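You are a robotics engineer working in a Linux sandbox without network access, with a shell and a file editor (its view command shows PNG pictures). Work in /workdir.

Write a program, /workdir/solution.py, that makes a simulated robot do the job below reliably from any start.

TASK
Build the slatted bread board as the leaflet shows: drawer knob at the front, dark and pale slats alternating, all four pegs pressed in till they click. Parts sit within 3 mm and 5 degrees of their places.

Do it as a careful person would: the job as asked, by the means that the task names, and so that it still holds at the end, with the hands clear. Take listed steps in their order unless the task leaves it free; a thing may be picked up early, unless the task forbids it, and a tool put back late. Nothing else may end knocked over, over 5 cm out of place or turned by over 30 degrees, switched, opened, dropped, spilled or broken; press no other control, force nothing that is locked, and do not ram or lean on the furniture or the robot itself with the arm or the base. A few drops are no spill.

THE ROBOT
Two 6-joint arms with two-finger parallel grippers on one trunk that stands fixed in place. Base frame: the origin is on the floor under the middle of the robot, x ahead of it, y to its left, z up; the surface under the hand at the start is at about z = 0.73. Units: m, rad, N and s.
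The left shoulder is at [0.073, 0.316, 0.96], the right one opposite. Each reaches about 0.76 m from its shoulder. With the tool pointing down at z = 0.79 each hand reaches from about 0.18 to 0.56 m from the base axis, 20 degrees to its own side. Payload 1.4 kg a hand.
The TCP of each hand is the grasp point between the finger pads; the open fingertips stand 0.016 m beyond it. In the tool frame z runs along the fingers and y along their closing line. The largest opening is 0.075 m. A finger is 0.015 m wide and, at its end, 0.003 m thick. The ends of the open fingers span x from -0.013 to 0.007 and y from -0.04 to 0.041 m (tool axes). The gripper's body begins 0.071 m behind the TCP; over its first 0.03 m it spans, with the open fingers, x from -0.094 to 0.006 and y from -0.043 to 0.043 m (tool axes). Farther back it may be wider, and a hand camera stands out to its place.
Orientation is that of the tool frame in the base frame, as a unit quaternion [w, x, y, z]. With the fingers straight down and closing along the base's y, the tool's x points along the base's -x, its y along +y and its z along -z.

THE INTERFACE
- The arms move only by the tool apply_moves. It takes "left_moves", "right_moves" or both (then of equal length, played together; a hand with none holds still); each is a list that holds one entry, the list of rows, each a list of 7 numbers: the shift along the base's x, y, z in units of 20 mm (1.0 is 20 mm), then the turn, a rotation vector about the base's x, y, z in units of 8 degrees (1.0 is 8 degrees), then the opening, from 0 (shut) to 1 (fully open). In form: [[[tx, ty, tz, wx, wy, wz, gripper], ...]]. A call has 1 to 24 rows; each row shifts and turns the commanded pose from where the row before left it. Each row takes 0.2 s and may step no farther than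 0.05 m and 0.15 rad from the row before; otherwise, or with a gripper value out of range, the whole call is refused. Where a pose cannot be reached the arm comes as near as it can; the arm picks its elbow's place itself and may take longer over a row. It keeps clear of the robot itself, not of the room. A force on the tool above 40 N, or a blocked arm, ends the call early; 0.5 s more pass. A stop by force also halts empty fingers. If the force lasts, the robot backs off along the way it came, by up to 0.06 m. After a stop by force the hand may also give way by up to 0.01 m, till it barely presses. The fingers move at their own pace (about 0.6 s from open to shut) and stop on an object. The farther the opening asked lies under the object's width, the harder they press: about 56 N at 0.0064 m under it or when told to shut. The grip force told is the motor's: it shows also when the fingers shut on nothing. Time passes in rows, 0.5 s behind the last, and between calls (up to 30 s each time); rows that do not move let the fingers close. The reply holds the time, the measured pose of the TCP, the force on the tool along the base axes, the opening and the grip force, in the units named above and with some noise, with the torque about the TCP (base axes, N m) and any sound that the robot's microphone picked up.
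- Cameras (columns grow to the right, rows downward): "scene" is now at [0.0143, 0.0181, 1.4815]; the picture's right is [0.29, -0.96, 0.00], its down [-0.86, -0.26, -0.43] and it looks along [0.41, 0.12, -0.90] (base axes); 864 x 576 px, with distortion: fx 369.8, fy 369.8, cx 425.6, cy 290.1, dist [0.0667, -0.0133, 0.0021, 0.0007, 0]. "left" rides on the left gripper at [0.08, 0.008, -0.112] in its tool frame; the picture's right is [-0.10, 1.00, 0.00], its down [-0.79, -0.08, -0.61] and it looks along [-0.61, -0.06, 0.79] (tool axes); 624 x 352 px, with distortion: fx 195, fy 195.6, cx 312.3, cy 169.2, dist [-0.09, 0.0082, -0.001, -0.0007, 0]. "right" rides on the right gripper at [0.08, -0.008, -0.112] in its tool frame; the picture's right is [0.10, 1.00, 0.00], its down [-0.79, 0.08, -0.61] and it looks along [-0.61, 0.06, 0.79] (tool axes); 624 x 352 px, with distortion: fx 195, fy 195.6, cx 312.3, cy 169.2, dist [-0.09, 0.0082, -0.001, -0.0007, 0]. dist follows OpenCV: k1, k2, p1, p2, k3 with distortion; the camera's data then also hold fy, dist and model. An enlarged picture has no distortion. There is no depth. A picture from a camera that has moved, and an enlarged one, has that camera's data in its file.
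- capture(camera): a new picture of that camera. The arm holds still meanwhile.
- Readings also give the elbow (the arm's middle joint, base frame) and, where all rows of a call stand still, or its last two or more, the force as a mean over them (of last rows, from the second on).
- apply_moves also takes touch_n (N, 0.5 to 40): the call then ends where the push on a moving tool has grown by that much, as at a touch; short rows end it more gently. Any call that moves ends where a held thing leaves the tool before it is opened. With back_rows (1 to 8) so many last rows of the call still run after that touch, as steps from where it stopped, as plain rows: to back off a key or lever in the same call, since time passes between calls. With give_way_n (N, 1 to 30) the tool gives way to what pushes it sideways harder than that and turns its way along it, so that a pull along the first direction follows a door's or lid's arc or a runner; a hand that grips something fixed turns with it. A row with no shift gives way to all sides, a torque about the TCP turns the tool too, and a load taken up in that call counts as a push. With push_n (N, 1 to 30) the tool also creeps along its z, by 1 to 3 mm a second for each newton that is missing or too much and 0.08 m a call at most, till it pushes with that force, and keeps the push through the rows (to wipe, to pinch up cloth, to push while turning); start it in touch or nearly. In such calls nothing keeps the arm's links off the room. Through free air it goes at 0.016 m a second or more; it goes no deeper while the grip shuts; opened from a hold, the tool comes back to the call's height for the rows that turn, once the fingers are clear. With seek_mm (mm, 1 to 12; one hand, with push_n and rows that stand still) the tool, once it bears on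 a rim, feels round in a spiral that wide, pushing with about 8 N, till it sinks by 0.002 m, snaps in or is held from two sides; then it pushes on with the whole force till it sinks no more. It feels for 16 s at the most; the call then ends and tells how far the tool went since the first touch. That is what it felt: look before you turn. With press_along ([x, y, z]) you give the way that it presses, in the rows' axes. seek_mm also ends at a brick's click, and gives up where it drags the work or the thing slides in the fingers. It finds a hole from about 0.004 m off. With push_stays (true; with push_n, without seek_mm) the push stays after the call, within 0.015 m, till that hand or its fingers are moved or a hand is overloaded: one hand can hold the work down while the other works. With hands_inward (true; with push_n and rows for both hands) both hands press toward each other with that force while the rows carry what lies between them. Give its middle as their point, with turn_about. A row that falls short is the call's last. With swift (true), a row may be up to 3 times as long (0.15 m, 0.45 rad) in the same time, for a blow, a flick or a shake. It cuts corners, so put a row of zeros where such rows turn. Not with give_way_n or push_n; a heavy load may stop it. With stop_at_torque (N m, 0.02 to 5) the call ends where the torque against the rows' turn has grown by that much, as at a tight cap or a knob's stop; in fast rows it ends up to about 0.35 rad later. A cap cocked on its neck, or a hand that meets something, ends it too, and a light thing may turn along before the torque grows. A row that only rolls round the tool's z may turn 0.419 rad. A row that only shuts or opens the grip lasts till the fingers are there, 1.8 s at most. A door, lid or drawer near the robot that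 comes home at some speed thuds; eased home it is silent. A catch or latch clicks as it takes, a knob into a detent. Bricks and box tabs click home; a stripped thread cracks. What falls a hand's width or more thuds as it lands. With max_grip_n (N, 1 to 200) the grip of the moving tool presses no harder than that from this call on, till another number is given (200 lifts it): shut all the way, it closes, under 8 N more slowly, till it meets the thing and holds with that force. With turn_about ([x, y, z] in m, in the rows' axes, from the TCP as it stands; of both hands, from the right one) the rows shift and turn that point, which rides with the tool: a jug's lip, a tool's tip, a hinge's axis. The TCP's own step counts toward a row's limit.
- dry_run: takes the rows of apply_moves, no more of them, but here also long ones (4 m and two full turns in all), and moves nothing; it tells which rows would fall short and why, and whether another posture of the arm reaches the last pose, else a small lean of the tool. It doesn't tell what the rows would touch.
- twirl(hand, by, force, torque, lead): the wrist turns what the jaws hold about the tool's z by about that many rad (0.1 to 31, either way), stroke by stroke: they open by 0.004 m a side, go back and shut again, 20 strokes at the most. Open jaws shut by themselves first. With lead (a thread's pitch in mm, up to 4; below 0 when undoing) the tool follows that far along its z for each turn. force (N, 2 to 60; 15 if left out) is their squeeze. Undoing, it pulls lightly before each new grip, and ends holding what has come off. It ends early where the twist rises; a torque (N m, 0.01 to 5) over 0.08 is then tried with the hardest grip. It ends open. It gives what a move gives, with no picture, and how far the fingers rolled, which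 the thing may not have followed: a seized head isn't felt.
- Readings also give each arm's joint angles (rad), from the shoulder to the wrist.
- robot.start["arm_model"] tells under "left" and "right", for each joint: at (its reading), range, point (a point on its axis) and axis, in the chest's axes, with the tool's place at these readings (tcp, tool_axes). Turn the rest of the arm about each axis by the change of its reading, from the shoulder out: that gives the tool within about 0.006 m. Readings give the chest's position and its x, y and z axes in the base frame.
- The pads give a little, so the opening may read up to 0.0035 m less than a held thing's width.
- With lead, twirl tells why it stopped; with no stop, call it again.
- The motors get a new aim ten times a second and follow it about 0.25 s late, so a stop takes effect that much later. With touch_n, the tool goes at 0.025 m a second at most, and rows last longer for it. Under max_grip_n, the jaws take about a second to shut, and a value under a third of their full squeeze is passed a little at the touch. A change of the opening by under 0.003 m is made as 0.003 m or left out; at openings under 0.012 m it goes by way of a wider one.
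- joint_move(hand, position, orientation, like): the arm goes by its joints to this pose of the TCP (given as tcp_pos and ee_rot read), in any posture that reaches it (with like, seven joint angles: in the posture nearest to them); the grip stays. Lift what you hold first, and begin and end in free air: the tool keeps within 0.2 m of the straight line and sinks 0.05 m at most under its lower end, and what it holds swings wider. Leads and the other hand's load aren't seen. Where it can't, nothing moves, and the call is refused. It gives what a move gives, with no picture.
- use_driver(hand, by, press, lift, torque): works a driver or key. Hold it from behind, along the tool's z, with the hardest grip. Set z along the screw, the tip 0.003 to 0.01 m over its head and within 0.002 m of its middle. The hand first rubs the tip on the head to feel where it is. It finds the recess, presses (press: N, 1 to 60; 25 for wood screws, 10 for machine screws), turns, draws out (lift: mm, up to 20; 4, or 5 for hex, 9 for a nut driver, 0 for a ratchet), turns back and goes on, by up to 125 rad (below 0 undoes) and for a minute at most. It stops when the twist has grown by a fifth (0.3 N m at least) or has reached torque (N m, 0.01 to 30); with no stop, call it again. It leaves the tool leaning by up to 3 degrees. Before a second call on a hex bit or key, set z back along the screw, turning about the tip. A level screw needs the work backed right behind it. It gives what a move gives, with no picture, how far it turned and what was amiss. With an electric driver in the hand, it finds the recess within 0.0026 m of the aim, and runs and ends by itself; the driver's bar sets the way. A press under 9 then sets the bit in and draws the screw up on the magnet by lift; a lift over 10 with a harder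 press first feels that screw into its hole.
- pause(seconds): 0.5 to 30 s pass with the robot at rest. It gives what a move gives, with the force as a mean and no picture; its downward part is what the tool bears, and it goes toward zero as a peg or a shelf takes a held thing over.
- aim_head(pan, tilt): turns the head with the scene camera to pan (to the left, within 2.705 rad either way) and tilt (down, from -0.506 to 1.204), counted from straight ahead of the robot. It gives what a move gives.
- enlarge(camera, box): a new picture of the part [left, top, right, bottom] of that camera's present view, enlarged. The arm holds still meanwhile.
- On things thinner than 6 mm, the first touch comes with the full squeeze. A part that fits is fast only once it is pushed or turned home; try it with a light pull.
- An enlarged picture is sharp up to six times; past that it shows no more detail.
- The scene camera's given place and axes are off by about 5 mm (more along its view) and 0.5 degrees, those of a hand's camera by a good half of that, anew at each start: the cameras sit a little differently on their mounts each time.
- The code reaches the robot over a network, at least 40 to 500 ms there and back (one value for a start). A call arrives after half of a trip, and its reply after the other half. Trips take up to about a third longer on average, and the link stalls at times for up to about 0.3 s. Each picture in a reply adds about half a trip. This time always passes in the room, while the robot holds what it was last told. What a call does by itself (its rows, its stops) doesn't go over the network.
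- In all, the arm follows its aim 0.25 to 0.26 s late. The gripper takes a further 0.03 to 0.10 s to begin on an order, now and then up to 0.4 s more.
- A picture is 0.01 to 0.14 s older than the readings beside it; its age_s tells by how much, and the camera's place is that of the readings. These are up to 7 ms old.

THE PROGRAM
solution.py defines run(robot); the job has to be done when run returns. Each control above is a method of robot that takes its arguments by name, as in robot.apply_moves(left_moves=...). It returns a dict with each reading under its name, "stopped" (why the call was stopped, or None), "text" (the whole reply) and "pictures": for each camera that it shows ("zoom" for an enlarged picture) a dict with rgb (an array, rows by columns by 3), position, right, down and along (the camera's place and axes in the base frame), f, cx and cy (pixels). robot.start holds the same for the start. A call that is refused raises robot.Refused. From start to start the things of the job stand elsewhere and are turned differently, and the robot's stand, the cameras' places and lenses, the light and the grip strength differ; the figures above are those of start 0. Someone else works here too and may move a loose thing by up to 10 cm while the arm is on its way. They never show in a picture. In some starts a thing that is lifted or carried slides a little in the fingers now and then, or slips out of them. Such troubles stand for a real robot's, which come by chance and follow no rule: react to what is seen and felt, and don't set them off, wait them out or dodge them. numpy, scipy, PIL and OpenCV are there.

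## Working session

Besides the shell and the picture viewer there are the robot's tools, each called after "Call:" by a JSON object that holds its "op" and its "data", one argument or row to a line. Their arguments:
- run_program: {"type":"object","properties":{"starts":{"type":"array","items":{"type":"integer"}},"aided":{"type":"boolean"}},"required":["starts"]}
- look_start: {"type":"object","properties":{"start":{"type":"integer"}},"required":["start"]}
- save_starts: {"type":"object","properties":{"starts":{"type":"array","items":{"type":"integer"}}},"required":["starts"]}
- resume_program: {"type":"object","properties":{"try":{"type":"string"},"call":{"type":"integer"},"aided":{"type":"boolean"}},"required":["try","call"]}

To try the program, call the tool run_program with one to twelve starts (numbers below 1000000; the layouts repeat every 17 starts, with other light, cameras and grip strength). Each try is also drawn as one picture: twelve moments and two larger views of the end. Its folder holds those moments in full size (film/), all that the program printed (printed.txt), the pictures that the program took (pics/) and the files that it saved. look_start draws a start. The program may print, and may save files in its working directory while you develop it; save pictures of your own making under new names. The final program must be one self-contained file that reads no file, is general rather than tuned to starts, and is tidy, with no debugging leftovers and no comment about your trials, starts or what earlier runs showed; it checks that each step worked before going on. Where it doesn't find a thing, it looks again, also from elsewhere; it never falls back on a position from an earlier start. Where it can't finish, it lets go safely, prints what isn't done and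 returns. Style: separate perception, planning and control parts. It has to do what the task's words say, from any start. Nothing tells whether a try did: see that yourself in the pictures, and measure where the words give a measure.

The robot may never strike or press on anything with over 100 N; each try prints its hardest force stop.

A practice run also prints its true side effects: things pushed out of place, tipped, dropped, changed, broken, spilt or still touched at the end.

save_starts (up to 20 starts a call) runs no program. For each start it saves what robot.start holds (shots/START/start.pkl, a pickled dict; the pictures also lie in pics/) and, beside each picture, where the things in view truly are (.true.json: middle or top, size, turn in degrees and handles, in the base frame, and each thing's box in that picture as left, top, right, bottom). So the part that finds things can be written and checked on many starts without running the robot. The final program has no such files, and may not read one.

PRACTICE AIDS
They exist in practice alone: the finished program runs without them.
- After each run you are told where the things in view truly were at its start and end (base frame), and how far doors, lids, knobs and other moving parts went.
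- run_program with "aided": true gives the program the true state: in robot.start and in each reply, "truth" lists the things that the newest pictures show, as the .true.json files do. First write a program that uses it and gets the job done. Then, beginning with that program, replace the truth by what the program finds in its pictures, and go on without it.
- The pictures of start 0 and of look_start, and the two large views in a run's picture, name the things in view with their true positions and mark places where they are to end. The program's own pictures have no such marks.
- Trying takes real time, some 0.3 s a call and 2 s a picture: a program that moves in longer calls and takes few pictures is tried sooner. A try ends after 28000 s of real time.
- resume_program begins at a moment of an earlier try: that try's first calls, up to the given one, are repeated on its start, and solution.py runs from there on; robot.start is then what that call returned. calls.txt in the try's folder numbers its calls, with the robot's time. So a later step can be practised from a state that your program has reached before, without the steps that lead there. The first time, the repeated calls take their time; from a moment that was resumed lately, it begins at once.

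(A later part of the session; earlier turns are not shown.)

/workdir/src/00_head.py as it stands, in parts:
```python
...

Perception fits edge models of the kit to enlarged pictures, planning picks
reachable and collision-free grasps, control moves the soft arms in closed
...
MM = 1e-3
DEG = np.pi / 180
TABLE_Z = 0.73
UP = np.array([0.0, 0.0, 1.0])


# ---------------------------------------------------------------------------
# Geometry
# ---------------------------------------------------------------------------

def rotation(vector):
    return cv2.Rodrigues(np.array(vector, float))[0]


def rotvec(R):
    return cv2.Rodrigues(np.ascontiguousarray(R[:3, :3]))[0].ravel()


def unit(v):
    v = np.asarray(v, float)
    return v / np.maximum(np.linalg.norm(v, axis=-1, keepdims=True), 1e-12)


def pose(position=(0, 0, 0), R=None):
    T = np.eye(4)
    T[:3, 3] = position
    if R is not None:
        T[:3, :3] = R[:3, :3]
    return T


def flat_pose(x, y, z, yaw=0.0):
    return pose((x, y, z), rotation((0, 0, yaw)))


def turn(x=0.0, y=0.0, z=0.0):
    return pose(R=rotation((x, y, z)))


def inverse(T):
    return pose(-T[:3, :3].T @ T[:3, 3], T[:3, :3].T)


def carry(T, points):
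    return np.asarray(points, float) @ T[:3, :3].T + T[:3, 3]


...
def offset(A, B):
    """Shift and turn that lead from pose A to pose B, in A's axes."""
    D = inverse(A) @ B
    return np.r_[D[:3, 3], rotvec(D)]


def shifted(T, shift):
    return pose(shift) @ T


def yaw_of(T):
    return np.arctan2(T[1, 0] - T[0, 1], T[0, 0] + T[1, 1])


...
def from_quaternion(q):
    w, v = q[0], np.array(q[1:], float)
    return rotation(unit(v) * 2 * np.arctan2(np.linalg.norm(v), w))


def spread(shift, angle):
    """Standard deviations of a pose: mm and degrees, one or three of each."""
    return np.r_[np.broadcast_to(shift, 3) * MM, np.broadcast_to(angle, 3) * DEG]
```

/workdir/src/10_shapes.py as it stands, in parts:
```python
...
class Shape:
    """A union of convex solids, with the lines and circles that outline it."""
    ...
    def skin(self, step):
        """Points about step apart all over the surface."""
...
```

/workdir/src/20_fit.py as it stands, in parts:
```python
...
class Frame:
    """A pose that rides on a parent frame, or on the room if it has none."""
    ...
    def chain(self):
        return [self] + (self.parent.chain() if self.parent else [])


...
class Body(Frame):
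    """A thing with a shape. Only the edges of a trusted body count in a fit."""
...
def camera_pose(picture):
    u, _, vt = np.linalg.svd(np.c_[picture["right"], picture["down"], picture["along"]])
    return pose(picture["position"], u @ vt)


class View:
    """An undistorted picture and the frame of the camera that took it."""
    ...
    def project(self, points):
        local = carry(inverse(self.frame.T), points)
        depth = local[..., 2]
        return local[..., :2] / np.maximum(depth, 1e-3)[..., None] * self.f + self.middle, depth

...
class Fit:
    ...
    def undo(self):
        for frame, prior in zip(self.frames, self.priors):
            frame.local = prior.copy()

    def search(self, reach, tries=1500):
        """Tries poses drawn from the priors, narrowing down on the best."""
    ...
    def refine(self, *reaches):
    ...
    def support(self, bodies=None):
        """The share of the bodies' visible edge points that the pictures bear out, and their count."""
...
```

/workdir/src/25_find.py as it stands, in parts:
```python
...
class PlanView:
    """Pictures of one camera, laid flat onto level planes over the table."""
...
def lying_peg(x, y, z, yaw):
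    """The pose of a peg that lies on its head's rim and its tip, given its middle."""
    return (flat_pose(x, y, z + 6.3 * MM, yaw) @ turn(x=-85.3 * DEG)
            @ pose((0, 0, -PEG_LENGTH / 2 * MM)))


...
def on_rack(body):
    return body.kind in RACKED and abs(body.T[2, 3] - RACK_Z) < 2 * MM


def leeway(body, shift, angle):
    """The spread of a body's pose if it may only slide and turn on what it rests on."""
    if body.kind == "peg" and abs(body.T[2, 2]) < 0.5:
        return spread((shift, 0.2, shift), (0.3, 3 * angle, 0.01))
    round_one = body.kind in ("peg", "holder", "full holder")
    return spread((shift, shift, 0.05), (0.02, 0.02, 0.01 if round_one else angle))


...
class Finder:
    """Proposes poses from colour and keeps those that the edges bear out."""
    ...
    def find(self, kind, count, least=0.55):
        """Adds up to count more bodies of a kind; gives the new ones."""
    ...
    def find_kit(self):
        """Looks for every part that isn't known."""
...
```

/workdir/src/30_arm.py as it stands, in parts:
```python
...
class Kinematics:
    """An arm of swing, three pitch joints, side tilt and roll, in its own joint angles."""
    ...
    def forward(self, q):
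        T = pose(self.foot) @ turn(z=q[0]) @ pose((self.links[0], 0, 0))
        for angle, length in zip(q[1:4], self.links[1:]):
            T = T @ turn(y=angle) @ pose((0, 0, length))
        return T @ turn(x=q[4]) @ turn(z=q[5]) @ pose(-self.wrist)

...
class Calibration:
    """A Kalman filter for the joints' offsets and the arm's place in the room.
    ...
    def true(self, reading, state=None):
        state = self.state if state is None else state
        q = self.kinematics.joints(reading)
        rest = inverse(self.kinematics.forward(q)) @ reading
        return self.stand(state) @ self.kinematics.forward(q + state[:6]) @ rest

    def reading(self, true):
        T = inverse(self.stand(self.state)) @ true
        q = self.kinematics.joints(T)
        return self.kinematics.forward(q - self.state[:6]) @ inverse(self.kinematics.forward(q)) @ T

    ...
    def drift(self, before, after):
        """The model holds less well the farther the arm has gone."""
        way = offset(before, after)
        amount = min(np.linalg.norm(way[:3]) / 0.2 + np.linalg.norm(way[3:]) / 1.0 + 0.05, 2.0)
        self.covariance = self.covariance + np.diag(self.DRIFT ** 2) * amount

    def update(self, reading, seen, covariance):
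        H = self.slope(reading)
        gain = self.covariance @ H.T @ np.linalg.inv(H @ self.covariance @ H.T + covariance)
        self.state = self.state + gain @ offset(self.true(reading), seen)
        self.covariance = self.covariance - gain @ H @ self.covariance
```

```bash
cd /workdir; cat > src/40_plan.py <<'EOF'
# ---------------------------------------------------------------------------
# Planning: grasps, resting places and routes
# ---------------------------------------------------------------------------

# site: a frame on the part at the fingertips' level, with y along what is gripped;
# shifts: where along it to grip, toward the hand's camera (best first, then the range)
Grip = namedtuple("Grip", "width site shifts pitches openings rolls")
BAR_PITCHES = range(-30, 36, 5)
SLAT_GRIP = Grip(12, pose((0, 0, 2 * MM)), (25, -20, 50), BAR_PITCHES, (26, 19), (0, 8, 15, 22))
GRIPS = {
    "rail": Grip(24, pose((0, 0, 13 * MM)), (35, -15, 70), BAR_PITCHES, (44, 33), (0, 8)),
    "back": Grip(16, pose((0, 0, 16 * MM)), (5, -25, 45), BAR_PITCHES, (34, 25), (0, 8, 15, 22)),
    "drawer": Grip(5, flat_pose(0, -112.5 * MM, 17 * MM, np.pi / 2), (30, -55, 55), BAR_PITCHES,
                   (22, 14), (0, 8)),
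    "dark": SLAT_GRIP,
    "pale": SLAT_GRIP,
    "keeper": Grip(24, pose((0, 0, 2 * MM)), (35, -15, 70), BAR_PITCHES, (38, 31), (0, 8, 14, 20)),
    "peg": Grip(16, pose((0, 0, 56 * MM)), None, range(-60, 111, 5), (30, 23), (0,)),
}
ONTO = pose(R=np.array([[0.0, 1, 0], [1, 0, 0], [0, 0, -1]]))
TIP = 16 * MM
HOVER = 45 * MM


def grasps_of(kind):
    """Tool poses in a part's frame, and what each costs in sight and hold."""
    grip, poses, costs = GRIPS[kind], [], []
    for pitch in grip.pitches:
        tilted = ONTO @ turn(y=-pitch * DEG)
        if kind == "peg":
            for spin in range(0, 360, 20):
                poses.append(grip.site @ turn(z=spin * DEG) @ tilted @ pose((0, 0, -12 * MM)))
                costs.append(abs(pitch - 15) / 20)
            continue
        best, first, last = grip.shifts
        for shift, spin in itertools.product(range(first, last + 1, 10), (0, np.pi)):
            tips = (0, shift * MM, 6 * MM * abs(np.sin(pitch * DEG)))
            poses.append(grip.site @ turn(z=spin) @ pose(tips) @ tilted @ pose((0, 0, -TIP)))
            costs.append(abs(pitch) / 15 + ((shift - best) / 25) ** 2)
    return np.array(poses), np.array(costs)


GRASPS = {kind: grasps_of(kind) for kind in GRIPS}
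SKINS = {kind: SHAPES[kind].skin(7 * MM) for kind in GRIPS}
FINGER_SKIN = np.vstack([(lambda p: p[p[:, 2] > -15 * MM])(FINGERS[1].skin(3 * MM)),
                         (lambda p: p[p[:, 2] <= -15 * MM])(FINGERS[1].skin(9 * MM))])
BODY_SKIN = np.vstack([PALM.skin(16 * MM), CAMERA_ARM.skin(12 * MM)])


def gripper_points(opening):
    """Points on the gripper, and the room that each wants around it."""
    finger = FINGER_SKIN + (0, opening / 2, 0)
    points = np.vstack([finger, finger * (1, -1, 1), BODY_SKIN])
    return points, np.clip(0.9 * MM + 0.06 * (TIP - points[:, 2]), 0, 7 * MM)


class Planner:
    """Chooses how to take parts and where to put them, clear of all that is on the table."""

    def __init__(self, hands, table):
        self.hands, self.table = hands, table

    def gap(self, points, wanted, without=()):
        """By how much points in the room miss everything, beyond the room they want."""
        wanted = np.broadcast_to(wanted, len(points))
        low, high = self.table.fence
        gap = (np.minimum(points - low, high - points).min(1) - wanted).min()
        near = points[:, 2] - wanted < TABLE_Z + 0.11
        points, wanted = points[near], wanted[near]
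        for body in self.table.obstacles() if len(points) else ():
            if body in without:
                continue
            local, (a, b) = carry(inverse(body.T), points), body.shape.bounds
            some = np.maximum(a - local, local - b).max(1) - wanted < gap
            if some.any():
                blocks, local = body.shape.blocks, local[some, None]
                outside = np.maximum(blocks[:, 0] - local, local - blocks[:, 1]).max(2).min(1)
                gap = min(gap, (outside - wanted[some]).min())
        return gap

    def clear(self, T, opening, without=()):
        points, wanted = gripper_points(opening)
        return self.gap(carry(T, points), wanted, without) > 0

    @staticmethod
    def strain(hand, T):
        """The cost of working at tool poses; infinite out of reach."""
        room = hand.model.room(T)
        above = hand.model.room(pose(UP * 0.6 * HOVER) @ T)
        cost = (np.maximum(0.22 - room, 0) / 0.1) ** 2
        return np.where((room > 0.025) & (above > 0), cost, np.inf)

    @staticmethod
    def rolled(part, grasp, roll):
        """The tool's pose for a grasp, leant about the part's length; the part then follows."""
        site = GRIPS[part.kind].site @ pose((0, 0, 4 * MM))
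        return part.T @ site @ turn(y=roll * DEG) @ inverse(site) @ grasp

    def picks(self, hand, part):
        """For each grasp of a part where it lies: the cost, and the roll that it needs."""
        grasps, costs = GRASPS[part.kind]
        rolls = np.array([sign * r for r in GRIPS[part.kind].rolls for sign in (1, -1)][1:])
        cost = np.array([self.strain(hand, self.rolled(part, grasps, r)) + abs(r) / 3.5 for r in rolls])
        if part.kind == "peg":
            cost[:, np.abs((part.T @ grasps)[:, 2, 1]) > 0.12] = np.inf
        return cost.min(0) + costs, rolls[cost.argmin(0)]

    def opening_for(self, part, T):
        """The widest opening with which the fingers fit round a part, or None."""
        without = [part] if part.kind == "peg" else []
        return next((o * MM for o in GRIPS[part.kind].openings if self.clear(T, o * MM, without)), None)

    def can_leave(self, part, goal, grasp):
        """Whether the fingers fit, and can open, with a part at a goal."""
        before = part.local
        part.put(goal)
        fits = self.clear(goal @ grasp, (GRIPS[part.kind].width + 6) * MM,
                          [part] if part.kind == "peg" else [])
        part.local = before
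        return fits

    def direct(self, part, goals):
        """The cheapest way of taking a part to one of the goals in one grasp."""
        grasps, best = GRASPS[part.kind][0], None
        for hand in self.hands:
            pick, rolls = self.picks(hand, part)
            total = pick + self.strain(hand, goals[:, None] @ grasps)
            for _ in range(300):
                g, n = np.unravel_index(total.argmin(), total.shape)
                if total[g, n] >= (best.cost if best else np.inf):
                    break
                if self.opening_for(part, self.rolled(part, grasps[n], rolls[n])) is None:
                    total[:, n] = np.inf
                elif not self.can_leave(part, goals[g], grasps[n]):
                    total[g, n] = np.inf
                else:
                    best = Move(total[g, n], hand, part, grasps[n], rolls[n], None)
        return best

    def rests(self, part):
        """Poses in which a part can be put down on something level and free."""
        low, high = self.table.area
        xs, ys = np.arange(low[0], high[0], 20 * MM), np.arange(low[1], high[1], 20 * MM)
        a, b = part.shape.bounds
        if part.kind == "peg":
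            lying, a, b = lying_peg(0, 0, 0, 0), (-8 * MM, -31 * MM), (8 * MM, 31 * MM)
        else:
            lying = pose((-(a[0] + b[0]) / 2, -(a[1] + b[1]) / 2, 0))
            a, b = -(b - a) / 2, (b - a) / 2
        levels, blocked = self.table.floor_plan(part)
        outline = np.array([(x, y) for x in np.linspace(a[0] - 8 * MM, b[0] + 8 * MM, 5)
                            for y in np.linspace(a[1] - 8 * MM, b[1] + 8 * MM, 25)])
        middles, poses = np.array(list(itertools.product(xs, ys))), []
        for yaw in np.arange(0, 360, 15) * DEG:
            cells = self.table.cells(middles[:, None] + outline @ rotation(UP * yaw)[:2, :2].T)
            under, middle = levels[cells], levels[self.table.cells(middles)]
            level = np.abs(under - middle[:, None]) < MM
            bearing = level.reshape(len(middles), 5, 25)[:, :, 5:-5].all((1, 2))
            good = bearing & (level | (under < middle[:, None])).all(1) & ~blocked[cells].any(1)
            poses += [flat_pose(*xy, z, yaw) @ lying for xy, z in zip(middles[good], middle[good])]
        return np.array(poses).reshape(-1, 4, 4)

    def by_way_of(self, part, goals, rests, held_by=None):
        """The first of two moves that take a part to a goal with a new grasp in between."""
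        grasps, costs = GRASPS[part.kind]
        if not len(rests):
            return None
        rests = rests[np.random.default_rng(0).permutation(len(rests))[:400000 // len(grasps)]]
        way = np.linalg.norm(rests[:, :2, 3] - goals[0, :2, 3], axis=1) / 0.3
        upright = np.abs((rests[:, None] @ grasps)[..., 2, 1]) < 0.12
        firsts, seconds = [], []
        for hand in self.hands:
            resting = np.where(upright, self.strain(hand, rests[:, None] @ grasps), np.inf)
            ending = self.strain(hand, goals[:, None] @ grasps)
            seconds.append((hand, resting, ending.min(0) + costs, ending.argmin(0)))
            if held_by is None:
                firsts.append((hand, grasps, resting, *self.picks(hand, part)))
            elif hand is held_by:
                grasp = inverse(part.local)[None]
                firsts.append((hand, grasp, self.strain(hand, rests[:, None] @ grasp), np.zeros(1), [0]))
        for _ in range(400):
            there = np.array([resting + pick for _, _, resting, pick, _ in firsts])
            on = np.array([resting + ending for _, resting, ending, _ in seconds])
            total = there.min((0, 2)) + on.min((0, 2)) + way
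            k = total.argmin()
            if not np.isfinite(total[k]):
                return None
            i, n = np.unravel_index(there[:, k].argmin(), there[:, k].shape)
            j, m = np.unravel_index(on[:, k].argmin(), on[:, k].shape)
            hand, holds, resting, pick, rolls = firsts[i]
            _, regrasping, ending, goal = seconds[j]
            if not held_by and self.opening_for(part, self.rolled(part, holds[n], rolls[n])) is None:
                pick[n] = np.inf
            elif not self.can_leave(part, goals[goal[m]], grasps[m]):
                ending[m] = np.inf
            elif not self.can_leave(part, rests[k], holds[n]):
                resting[k, n] = np.inf
            elif not self.can_leave(part, rests[k], grasps[m]):
                regrasping[k, m] = np.inf
            else:
                return Move(total[k] + REGRASP_COST, hand, part, holds[n], rolls[n], rests[k])
        return None

    def move_for(self, parts, goals):
        """The next move that brings one of the parts toward one of the goals, or None."""
        moves = [m for m in (self.direct(part, goals) for part in parts) if m]
        if min([m.cost for m in moves] + [np.inf]) > REGRASP_COST + 3:
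            moves += [m for m in (self.by_way_of(p, goals, self.rests(p)) for p in parts[:2]) if m]
        return min(moves, key=lambda move: move.cost, default=None)

    def goal_for(self, hand, part, goals):
        """The goal that suits the way in which a part now lies in the hand, or None."""
        grasp = inverse(part.local)
        costs = self.strain(hand, goals @ grasp) + 0.1 * np.array(
            [np.linalg.norm(offset(part.T, goal)[3:]) for goal in goals])
        return next((k for k in np.argsort(costs) if np.isfinite(costs[k])
                     and self.can_leave(part, goals[k], grasp)), None)

    def route(self, hand, goal):
        """Legs of tool poses from where the hand is to a goal: up, across as low as is safe, down."""
        start, (points, _) = hand.frame.T, gripper_points(hand.opening)
        if hand.load:
            points = np.vstack([points[::3], carry(hand.load.local, SKINS[hand.load.kind])])
        swing = yaw_of(goal @ inverse(start))
        floor = min(carry(T, points)[:, 2].min() for T in (start, goal))
        fallback = None
        for height in floor + np.arange(0, 0.16, 0.015):
            for winding in sorted(swing + np.array([0, 2, -2]) * np.pi, key=abs)[:2]:
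                across = [self.eased(hand, T, points, height) for T in self.sweep(hand, start, goal, winding)]
                room = hand.model.room(np.array(across)).min()
                if room < -0.02:
                    continue
                gap = min(self.gap(carry(T, points), 14 * MM, [hand.load]) for T in across)
                legs = [[start, across[0]], across, [across[-1], goal]]
                if gap > 0:
                    return legs
                if gap > -10 * MM and (fallback is None or gap > fallback[0]):
                    fallback = gap, legs
        if fallback is None:
            raise Setback("no clear way for the %s hand" % hand.side)
        return fallback[1]

    @staticmethod
    def sweep(hand, start, goal, winding):
        """Poses with the wrist on a straight line and the tool turning about the vertical."""
        wrist = hand.model.kinematics.wrist
        a, b = carry(start, wrist), carry(goal, wrist)
        rest = rotvec(inverse(turn(z=winding) @ start) @ goal)
        count = int(np.linalg.norm(b - a) / 0.02 + (abs(winding) + np.linalg.norm(rest)) / 0.12) + 2
        return [pose(a + t * (b - a), turn(z=t * winding) @ start @ turn(*t * rest)) @ pose(-wrist)
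                for t in np.linspace(0, 1, count)]

    @staticmethod
    def eased(hand, T, points, height):
        """A pose raised till all points are above a height, and leant outward if the arm needs it."""
        sideways = unit(np.cross(T[:3, 3] - hand.model.kinematics.foot, UP))
        for lean in np.arange(0, 31, 2) * DEG:
            leant = pose(T[:3, 3], turn(*sideways * lean) @ T)
            leant[2, 3] += max(height - carry(leant, points)[:, 2].min(), 0)
            if hand.model.room(leant) > 0.01:
                break
        return leant


# rest is where the part is to be put down for a new grasp, or None
Move = namedtuple("Move", "cost hand part grasp roll rest")
REGRASP_COST = 6.0


EOF
cat > src/50_control.py <<'EOF'
# ---------------------------------------------------------------------------
# Control: one hand
# ---------------------------------------------------------------------------

FULL_OPENING = 75 * MM
ROW_SHIFT, ROW_TURN, ROWS_PER_CALL = 20 * MM, 8 * DEG, 24
FAST, GENTLE = 40 * MM, 8 * MM


def between(A, B, t):
    return pose(A[:3, 3] + t * (B[:3, 3] - A[:3, 3]), A @ turn(*t * rotvec(inverse(A) @ B)))


def paced(poses, step):
    """Poses for successive rows along a path, starting and ending at half speed."""
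    ways = [offset(A, B) for A, B in zip(poses, poses[1:])]
    lengths = [max(np.linalg.norm(w[:3]) / step, np.linalg.norm(w[3:]) / 0.125, 1e-6) for w in ways]
    marks = np.r_[0, np.cumsum(lengths)]
    count = int(np.ceil(marks[-1] + 1)) if marks[-1] > 0.5 else 1
    speeds = np.r_[0.5, np.ones(count - 2), 0.5] if count > 1 else np.ones(1)
    places = np.interp(np.cumsum(speeds) / speeds.sum() * marks[-1], marks, np.arange(len(marks)))
    starts = np.minimum(places.astype(int), len(ways) - 1)
    return [between(poses[k], poses[k + 1], p - k) for k, p in zip(starts, places)]


class Hand:
    """Moves one arm to true poses, and knows where its fingers, camera and load are."""

    def __init__(self, robot, side):
        self.robot, self.side, start = robot, side, robot.start
        model = start["arm_model"][side]
        chest = pose(start["chest position"], np.array(start["chest axes"]).T)
        self.model = Calibration(Kinematics(model, chest))
        self.reading = self.command = chest @ pose(model["tcp"], np.array(model["tool_axes"]).T)
        self.mount = inverse(self.reading) @ camera_pose(start["pictures"][side])
        self.seen_at = self.reading
        self.frame = Frame(self.reading)
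        self.camera = Frame(self.mount, self.frame)
        self.fingers = {s: Body("robot", np.eye(4), self.frame, FINGERS[s], False) for s in FINGERS}
        self.bodies = [Body("robot", np.eye(4), self.frame, PALM, False), *self.fingers.values()]
        self.opening, self.load, self.parked, self.calibrated = FULL_OPENING, None, False, False
        self.take_in(start)

    def take_in(self, reply):
        self.reply = reply
        self.reading = pose(reply[self.side + "_tcp_pos"], from_quaternion(reply[self.side + "_ee_rot"]))
        self.width = reply[self.side + "_width"]
        self.frame.local = self.model.true(self.reading)
        for side, finger in self.fingers.items():
            finger.local = pose((0, side * self.width / 2, 0))

    def play(self, poses, **options):
        """One row for each true pose; gives why it was stopped, or None."""
        rows = []
        for T in poses:
            T = self.command if T is None else self.model.reading(T)
            shift, twist = T[:3, 3] - self.command[:3, 3], rotvec(T @ inverse(self.command))
            count = int(max(np.linalg.norm(shift) / 0.049, np.linalg.norm(twist) / 0.148)) + 1
            row = [*shift / ROW_SHIFT / count, *twist / ROW_TURN / count, self.opening / FULL_OPENING]
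            rows += [[float(x) for x in row]] * count
            self.command = T
        self.parked = False
        for first in range(0, len(rows), ROWS_PER_CALL):
            moves = {self.side + "_moves": [rows[first:first + ROWS_PER_CALL]]}
            self.take_in(self.robot.apply_moves(**moves, **options))
            if self.reply["stopped"]:
                self.command = self.reading
                return self.reply["stopped"]
        return None

    @property
    def aim(self):
        return self.model.true(self.command)

    def follow(self, legs, step=FAST):
        """Goes along paths in free air, and takes up half of what the arm then falls short by."""
        legs = [[self.aim] + legs[0][1:]] + legs[1:]
        stopped = self.play([T for leg in legs for T in paced(leg, step)])
        if stopped:
            raise Setback(stopped)
        self.command = between(self.command, self.reading, 0.5)

    def go(self, T, step=FAST):
        self.follow([[self.aim, T]], step)

    def settle(self, T, points, tolerance, tries=4):
        """Goes to a pose till the given points of the tool are within tolerance of their places."""
        for _ in range(tries):
            miss = carry(self.frame.T, points) - carry(T, points)
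            if np.linalg.norm(miss * (1, 1, 0.4), axis=1).max() < tolerance:
                break
            self.go(T, GENTLE)

    def set_opening(self, opening):
        self.opening = opening
        return self.play([None])

    def picture(self, box):
        """An enlarged picture from the hand's camera; the hand's pose is taken from it."""
        picture = self.robot.enlarge(camera=self.side, box=list(box))["pictures"]["zoom"]
        self.reading = camera_pose(picture) @ inverse(self.mount)
        self.model.drift(self.seen_at, self.reading)
        self.seen_at = self.reading
        self.frame.local = self.model.true(self.reading)
        return View(picture, self.camera)


EOF
cat > src/27_table.py <<'EOF'
class Table:
    """What is known to be on the table."""

    CELL = 4 * MM

    def __init__(self):
        self.bodies, self.racks, self.base = [], [], None
        self.area = np.array([0.12, -0.75]), np.array([0.8, 0.8])
        self.fence = np.array([-1.0, -0.45, TABLE_Z]), np.array([0.7, 1.0, 2.0])

    def of_kind(self, *kinds):
        return [b for b in self.bodies if b.kind in kinds]

    def loose(self, *kinds):
        return [b for b in self.of_kind(*kinds) if b.parent is None]

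    def board(self):
        return [b for b in self.bodies if self.base in b.chain()]

    def obstacles(self):
        return self.bodies + self.racks

    def bound(self):
        """Keeps the work over the mats: a wall or the leaflet may stand beyond them."""
        corners = np.vstack([mat.corners for mat in self.of_kind("mat")])
        low, high = corners.min(0), corners.max(0)
        self.area = low[:2] - (0.08, 0.1), high[:2] + (0.08, 0.1)
        self.fence = (np.array([-1.0, min(low[1] - 0.09, -0.42), TABLE_Z]),
                      np.array([high[0] + 0.1, max(high[1] + 0.15, 0.6), 2.0]))

    def add_racks(self):
        """Slats and keeper strips lie across two bars each."""
        for kinds in (("dark", "pale"), ("keeper",)):
            parts = [b for b in self.of_kind(*kinds) if on_rack(b)]
            if not parts:
                continue
            heading = np.median([(yaw_of(b.T) + np.pi / 2) % np.pi - np.pi / 2 for b in parts])
            across, along = (np.array([b.T[:2, 3] for b in parts]) @ rotation(UP * heading)[:2, :2]).T
            shape = Shape()
            for y in np.median(along) / MM + np.array([-60, 60]):
                shape.box((across.min() / MM - 24, across.max() / MM + 24), (y - 5, y + 5), (-8, 0), "pale")
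            self.racks.append(Body("rack", flat_pose(0, 0, RACK_Z, heading), shape=shape))

    def cells(self, xy):
        low, high = self.area
        return tuple(np.moveaxis(np.rint((np.clip(xy, low, high) - low) / self.CELL).astype(int), -1, 0))

    def floor_plan(self, part):
        """The height of what a part could be put on, and where something else is in the way."""
        size = np.array(self.cells(self.area[1])) + 1
        levels, blocked = np.full(size, TABLE_Z, np.float32), np.ones(size, np.uint8)

        def draw(picture, points, value):
            outline = np.array(self.cells(points[:, :2]), np.int32).T[:, ::-1].copy()
            cv2.fillConvexPoly(picture, cv2.convexHull(outline), float(value))

        mats = np.vstack([mat.corners for mat in self.of_kind("mat")])
        for shift in (-0.02, 0.0):
            draw(blocked, mats + (shift, 0, 0), 0)
        for body in self.obstacles():
            for k, piece in enumerate(body.shape.pieces if body is not part else ()):
                points = carry(body.T, piece)
                if body.kind in ("mat", "base") and k == 0:
                    draw(levels, points, points[:, 2].max())
                elif np.ptp(piece[:, 2]) > 1.2 * MM:
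                    draw(blocked, points, 1)
        return levels, blocked > 0


EOF
cat > src/55_eyes.py <<'EOF'
# ---------------------------------------------------------------------------
# Perception: taking pictures and keeping the table's model in step with them
# ---------------------------------------------------------------------------

WIDE_VIEW, TIP_VIEW = (60, 0, 564, 283), (222, 100, 402, 201)
FINE = (3 * MM, 1.9 * MM)


class Eyes:
    def __init__(self, robot, hands, table):
        self.robot, self.hands, self.table = robot, hands, table
        self.scene, self.lens, self.tiles = None, None, []

    def aim_head(self, pan, tilt):
        self.robot.aim_head(pan=pan, tilt=tilt)
        self.lens = self.robot.capture(camera="scene")["pictures"]["scene"]
        self.scene = Frame(camera_pose(self.lens))

    def scene_view(self, low, high):
        """An enlarged picture of a part of the table."""
        corners = [(x, y, z) for x, y in itertools.product(*zip(low, high)) for z in (TABLE_Z, 0.79)]
        uv = View(self.lens, self.scene).project(np.array(corners))[0]
        size = np.array(self.lens["rgb"].shape[1::-1])
        box = np.r_[np.maximum(uv.min(0) - 4, 0), np.minimum(uv.max(0) + 4, size)]
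        picture = self.robot.enlarge(camera="scene", box=box.tolist())["pictures"]["zoom"]
        return View(picture, self.scene)

    def scene_tiles(self):
        low, high = self.table.area
        ys = np.linspace(low[1], high[1], 5)
        return [self.scene_view((low[0], a), (high[0], b)) for a, b in zip(ys, ys[1:])]

    def first_survey(self):
        """Finds the mats, then the base and the parts, and trues up the scene camera on them."""
        table = self.table
        finder = Finder(PlanView([self.scene_view(*table.area)], *table.area), table.bodies)
        if len(finder.find("mat", 2, 0.3)) < 2:
            return False
        table.bound()
        self.tiles = self.scene_tiles()
        finder.plan = PlanView(self.tiles, *table.area)
        if not finder.find("base", 1, 0.45):
            return False
        table.base = table.of_kind("base")[0]
        self.adjust(5 * MM, *FINE)
        finder.plan = PlanView(self.tiles, *table.area)
        finder.find_kit()
        self.adjust(*FINE)
        table.add_racks()
        return True

    def adjust(self, *reaches):
        free = {b: leeway(b, 4, 1.5) for b in self.table.bodies}
        Fit(self.tiles, self.table.bodies, {self.scene: spread(5, 0.5), **free}).refine(*reaches)

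    def survey(self):
        """Forgets the loose things that aren't where they were, and looks for all that is missing."""
        table = self.table
        self.tiles = self.scene_tiles()
        self.follow_board()
        for body in table.loose("holder", *GRIPS):
            fit = Fit(self.tiles, table.bodies, {body: leeway(body, 2, 1)}, [body]).refine(4 * MM, *FINE)
            if fit.support()[0] < 0.62:
                table.bodies.remove(body)
        Finder(PlanView(self.tiles, *table.area), table.bodies).find_kit()

    def follow_board(self):
        """Finds the base again with what is built on it, searching outward from where it was."""
        base, best = self.table.base, (0.0, self.table.base.T)
        was = base.T
        for shift in sorted(itertools.product(range(-120, 121, 20), repeat=2), key=np.linalg.norm):
            base.put(shifted(was, np.r_[shift, 0] * MM))
            fit = Fit(self.tiles, self.table.bodies, {base: leeway(base, 7, 4)}, self.table.board())
            share = fit.search(22 * MM, 800).refine(5 * MM, *FINE).support()[0]
            best = max(best, (share, base.T), key=lambda pair: pair[0])
            if share > 0.62:
                break
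        base.put(best[1])

    def fit(self, hand, view, free, measured=None):
        return Fit([view], self.table.bodies + hand.bodies, free, measured)

    def look(self, hand, box=WIDE_VIEW, anchors=None, free=None):
        """Takes a picture and finds the hand's place in it; gives the picture's fit."""
        view = hand.picture(box)
        anchors = anchors or [b for b in self.table.bodies if b is not hand.load]
        doubt = 1.3 * hand.model.doubt(hand.reading) + spread(0.6, 0.1)
        for widening in (1, 2.5):
            reach = np.clip(5 * doubt[:3].max() * widening, 8 * MM, 40 * MM)
            fit = self.fit(hand, view, {hand.frame: doubt * widening}, anchors)
            share, count = fit.search(reach, 800 if reach < 20 * MM else 3000).refine(
                *[8 * MM] * int(reach > 20 * MM), 4 * MM, *FINE).support()
            if share > 0.55 and count > 50:
                break
            fit.undo()
        else:
            raise Setback("the %s camera doesn't show what it should" % hand.side)
        hand.model.update(hand.reading, hand.frame.T, fit.covariance)
        hand.frame.local = hand.model.true(hand.reading)
        return view

    def find_fingers(self, hand):
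        """Measures where the hand's camera sits against the open fingertips."""
        view, seen = hand.picture(TIP_VIEW), hand.camera.T
        tips = Frame(hand.frame.T)
        fingers = [Body("finger", f.local, tips, f.shape) for f in hand.fingers.values()]
        fit = Fit([view], self.table.bodies + fingers, {tips: spread(3, 0.02)}, fingers)
        if fit.search(9 * MM, 800).refine(3 * MM, 1.5 * MM, 0.8 * MM).support()[0] < 0.6:
            return False
        hand.camera.local = inverse(tips.T) @ seen
        return True

    def find_part(self, hand, view, part, doubt):
        """Fits one part to a hand's picture; gives the share of its edges that is borne out."""
        fit = self.fit(hand, view, {part: doubt}, [part])
        reach = np.clip(3 * doubt[:3].max() + 0.2 * doubt[3:].max(), 6 * MM, 25 * MM)
        share, count = fit.search(reach, 800).refine(4 * MM, *FINE).support()
        if share < 0.5 or count < 12:
            fit.undo()
        return share if count >= 12 else 0.0


EOF
python3 - <<'EOF'
p='/workdir/src/00_head.py'; s=open(p).read()
s=s.replace('''UP = np.array([0.0, 0.0, 1.0])
''','''UP = np.array([0.0, 0.0, 1.0])


class Setback(Exception):
    """A step didn't go as planned."""
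''')
open(p,'w').write(s)
EOF
cd dev; cat > t15.py <<'EOF'
from lib import *
d=pickle.load(open('/workdir/shots/13/start.pkl','rb'))
K=Kinematics(d['arm_model']['right'],pose((0,0,0.96))); eye=np.array([0.0143,0.018,1.4815])
for q in ([0,-0.5,1.9,0.9,0,0],[0,-0.7,2.1,0.7,0,0],[0,-0.6,1.7,1.2,0,0],[0,-0.8,1.9,1.2,0,0],[0,-0.9,2.0,1.4,0,0],[0,-0.9,2.2,1.2,0,0]):
    T=K.forward(np.array(q)); P=carry(T,gripper_points(0.075)[0]); F=eye[:2]+(P[:,:2]-eye[:2])*((0.75-eye[2])/(P[:,2:]-eye[2]))
    print(q,T[:3,3],np.degrees(np.pi-sum(q[1:4])),F.min(0),F.max(0))
print(len(FINGER_SKIN),len(BODY_SKIN),{k:len(v) for k,v in SKINS.items()},{k:len(v[0]) for k,v in GRASPS.items()})
EOF
time python3 t15.py
```

```text
[0, -0.5, 1.9, 0.9, 0, 0] [ 0.35 -0.3   1.04] 48.219707119910666 [ 0.3  -1.11] [ 0.8  -0.43]
[0, -0.7, 2.1, 0.7, 0, 0] [ 0.34 -0.3   1.05] 59.67886302252712 [ 0.27 -0.98] [ 0.75 -0.43]
[0, -0.6, 1.7, 1.2, 0, 0] [ 0.31 -0.3   1.1 ] 48.219707119910666 [ 0.25 -1.51] [ 0.85 -0.49]
[0, -0.8, 1.9, 1.2, 0, 0] [ 0.27 -0.3   1.07] 48.219707119910666 [ 0.16 -1.24] [ 0.66 -0.45]
[0, -0.9, 2.0, 1.4, 0, 0] [ 0.21 -0.3   1.02] 36.76055121729419 [ 0.06 -1.11] [ 0.49 -0.41]
[0, -0.9, 2.2, 1.2, 0, 0] [ 0.22 -0.3   0.97] 36.76055121729419 [ 0.09 -0.92] [ 0.47 -0.37]
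446 491 {'rail': 830, 'back': 338, 'drawer': 1270, 'dark': 226, 'pale': 226, 'keeper': 338, 'peg': 61} {'rail': 252, 'back': 224, 'drawer': 336, 'dark': 224, 'pale': 224, 'keeper': 252, 'peg': 630}
real	0m0.822s
user	0m0.603s
sys	0m0.061s
```

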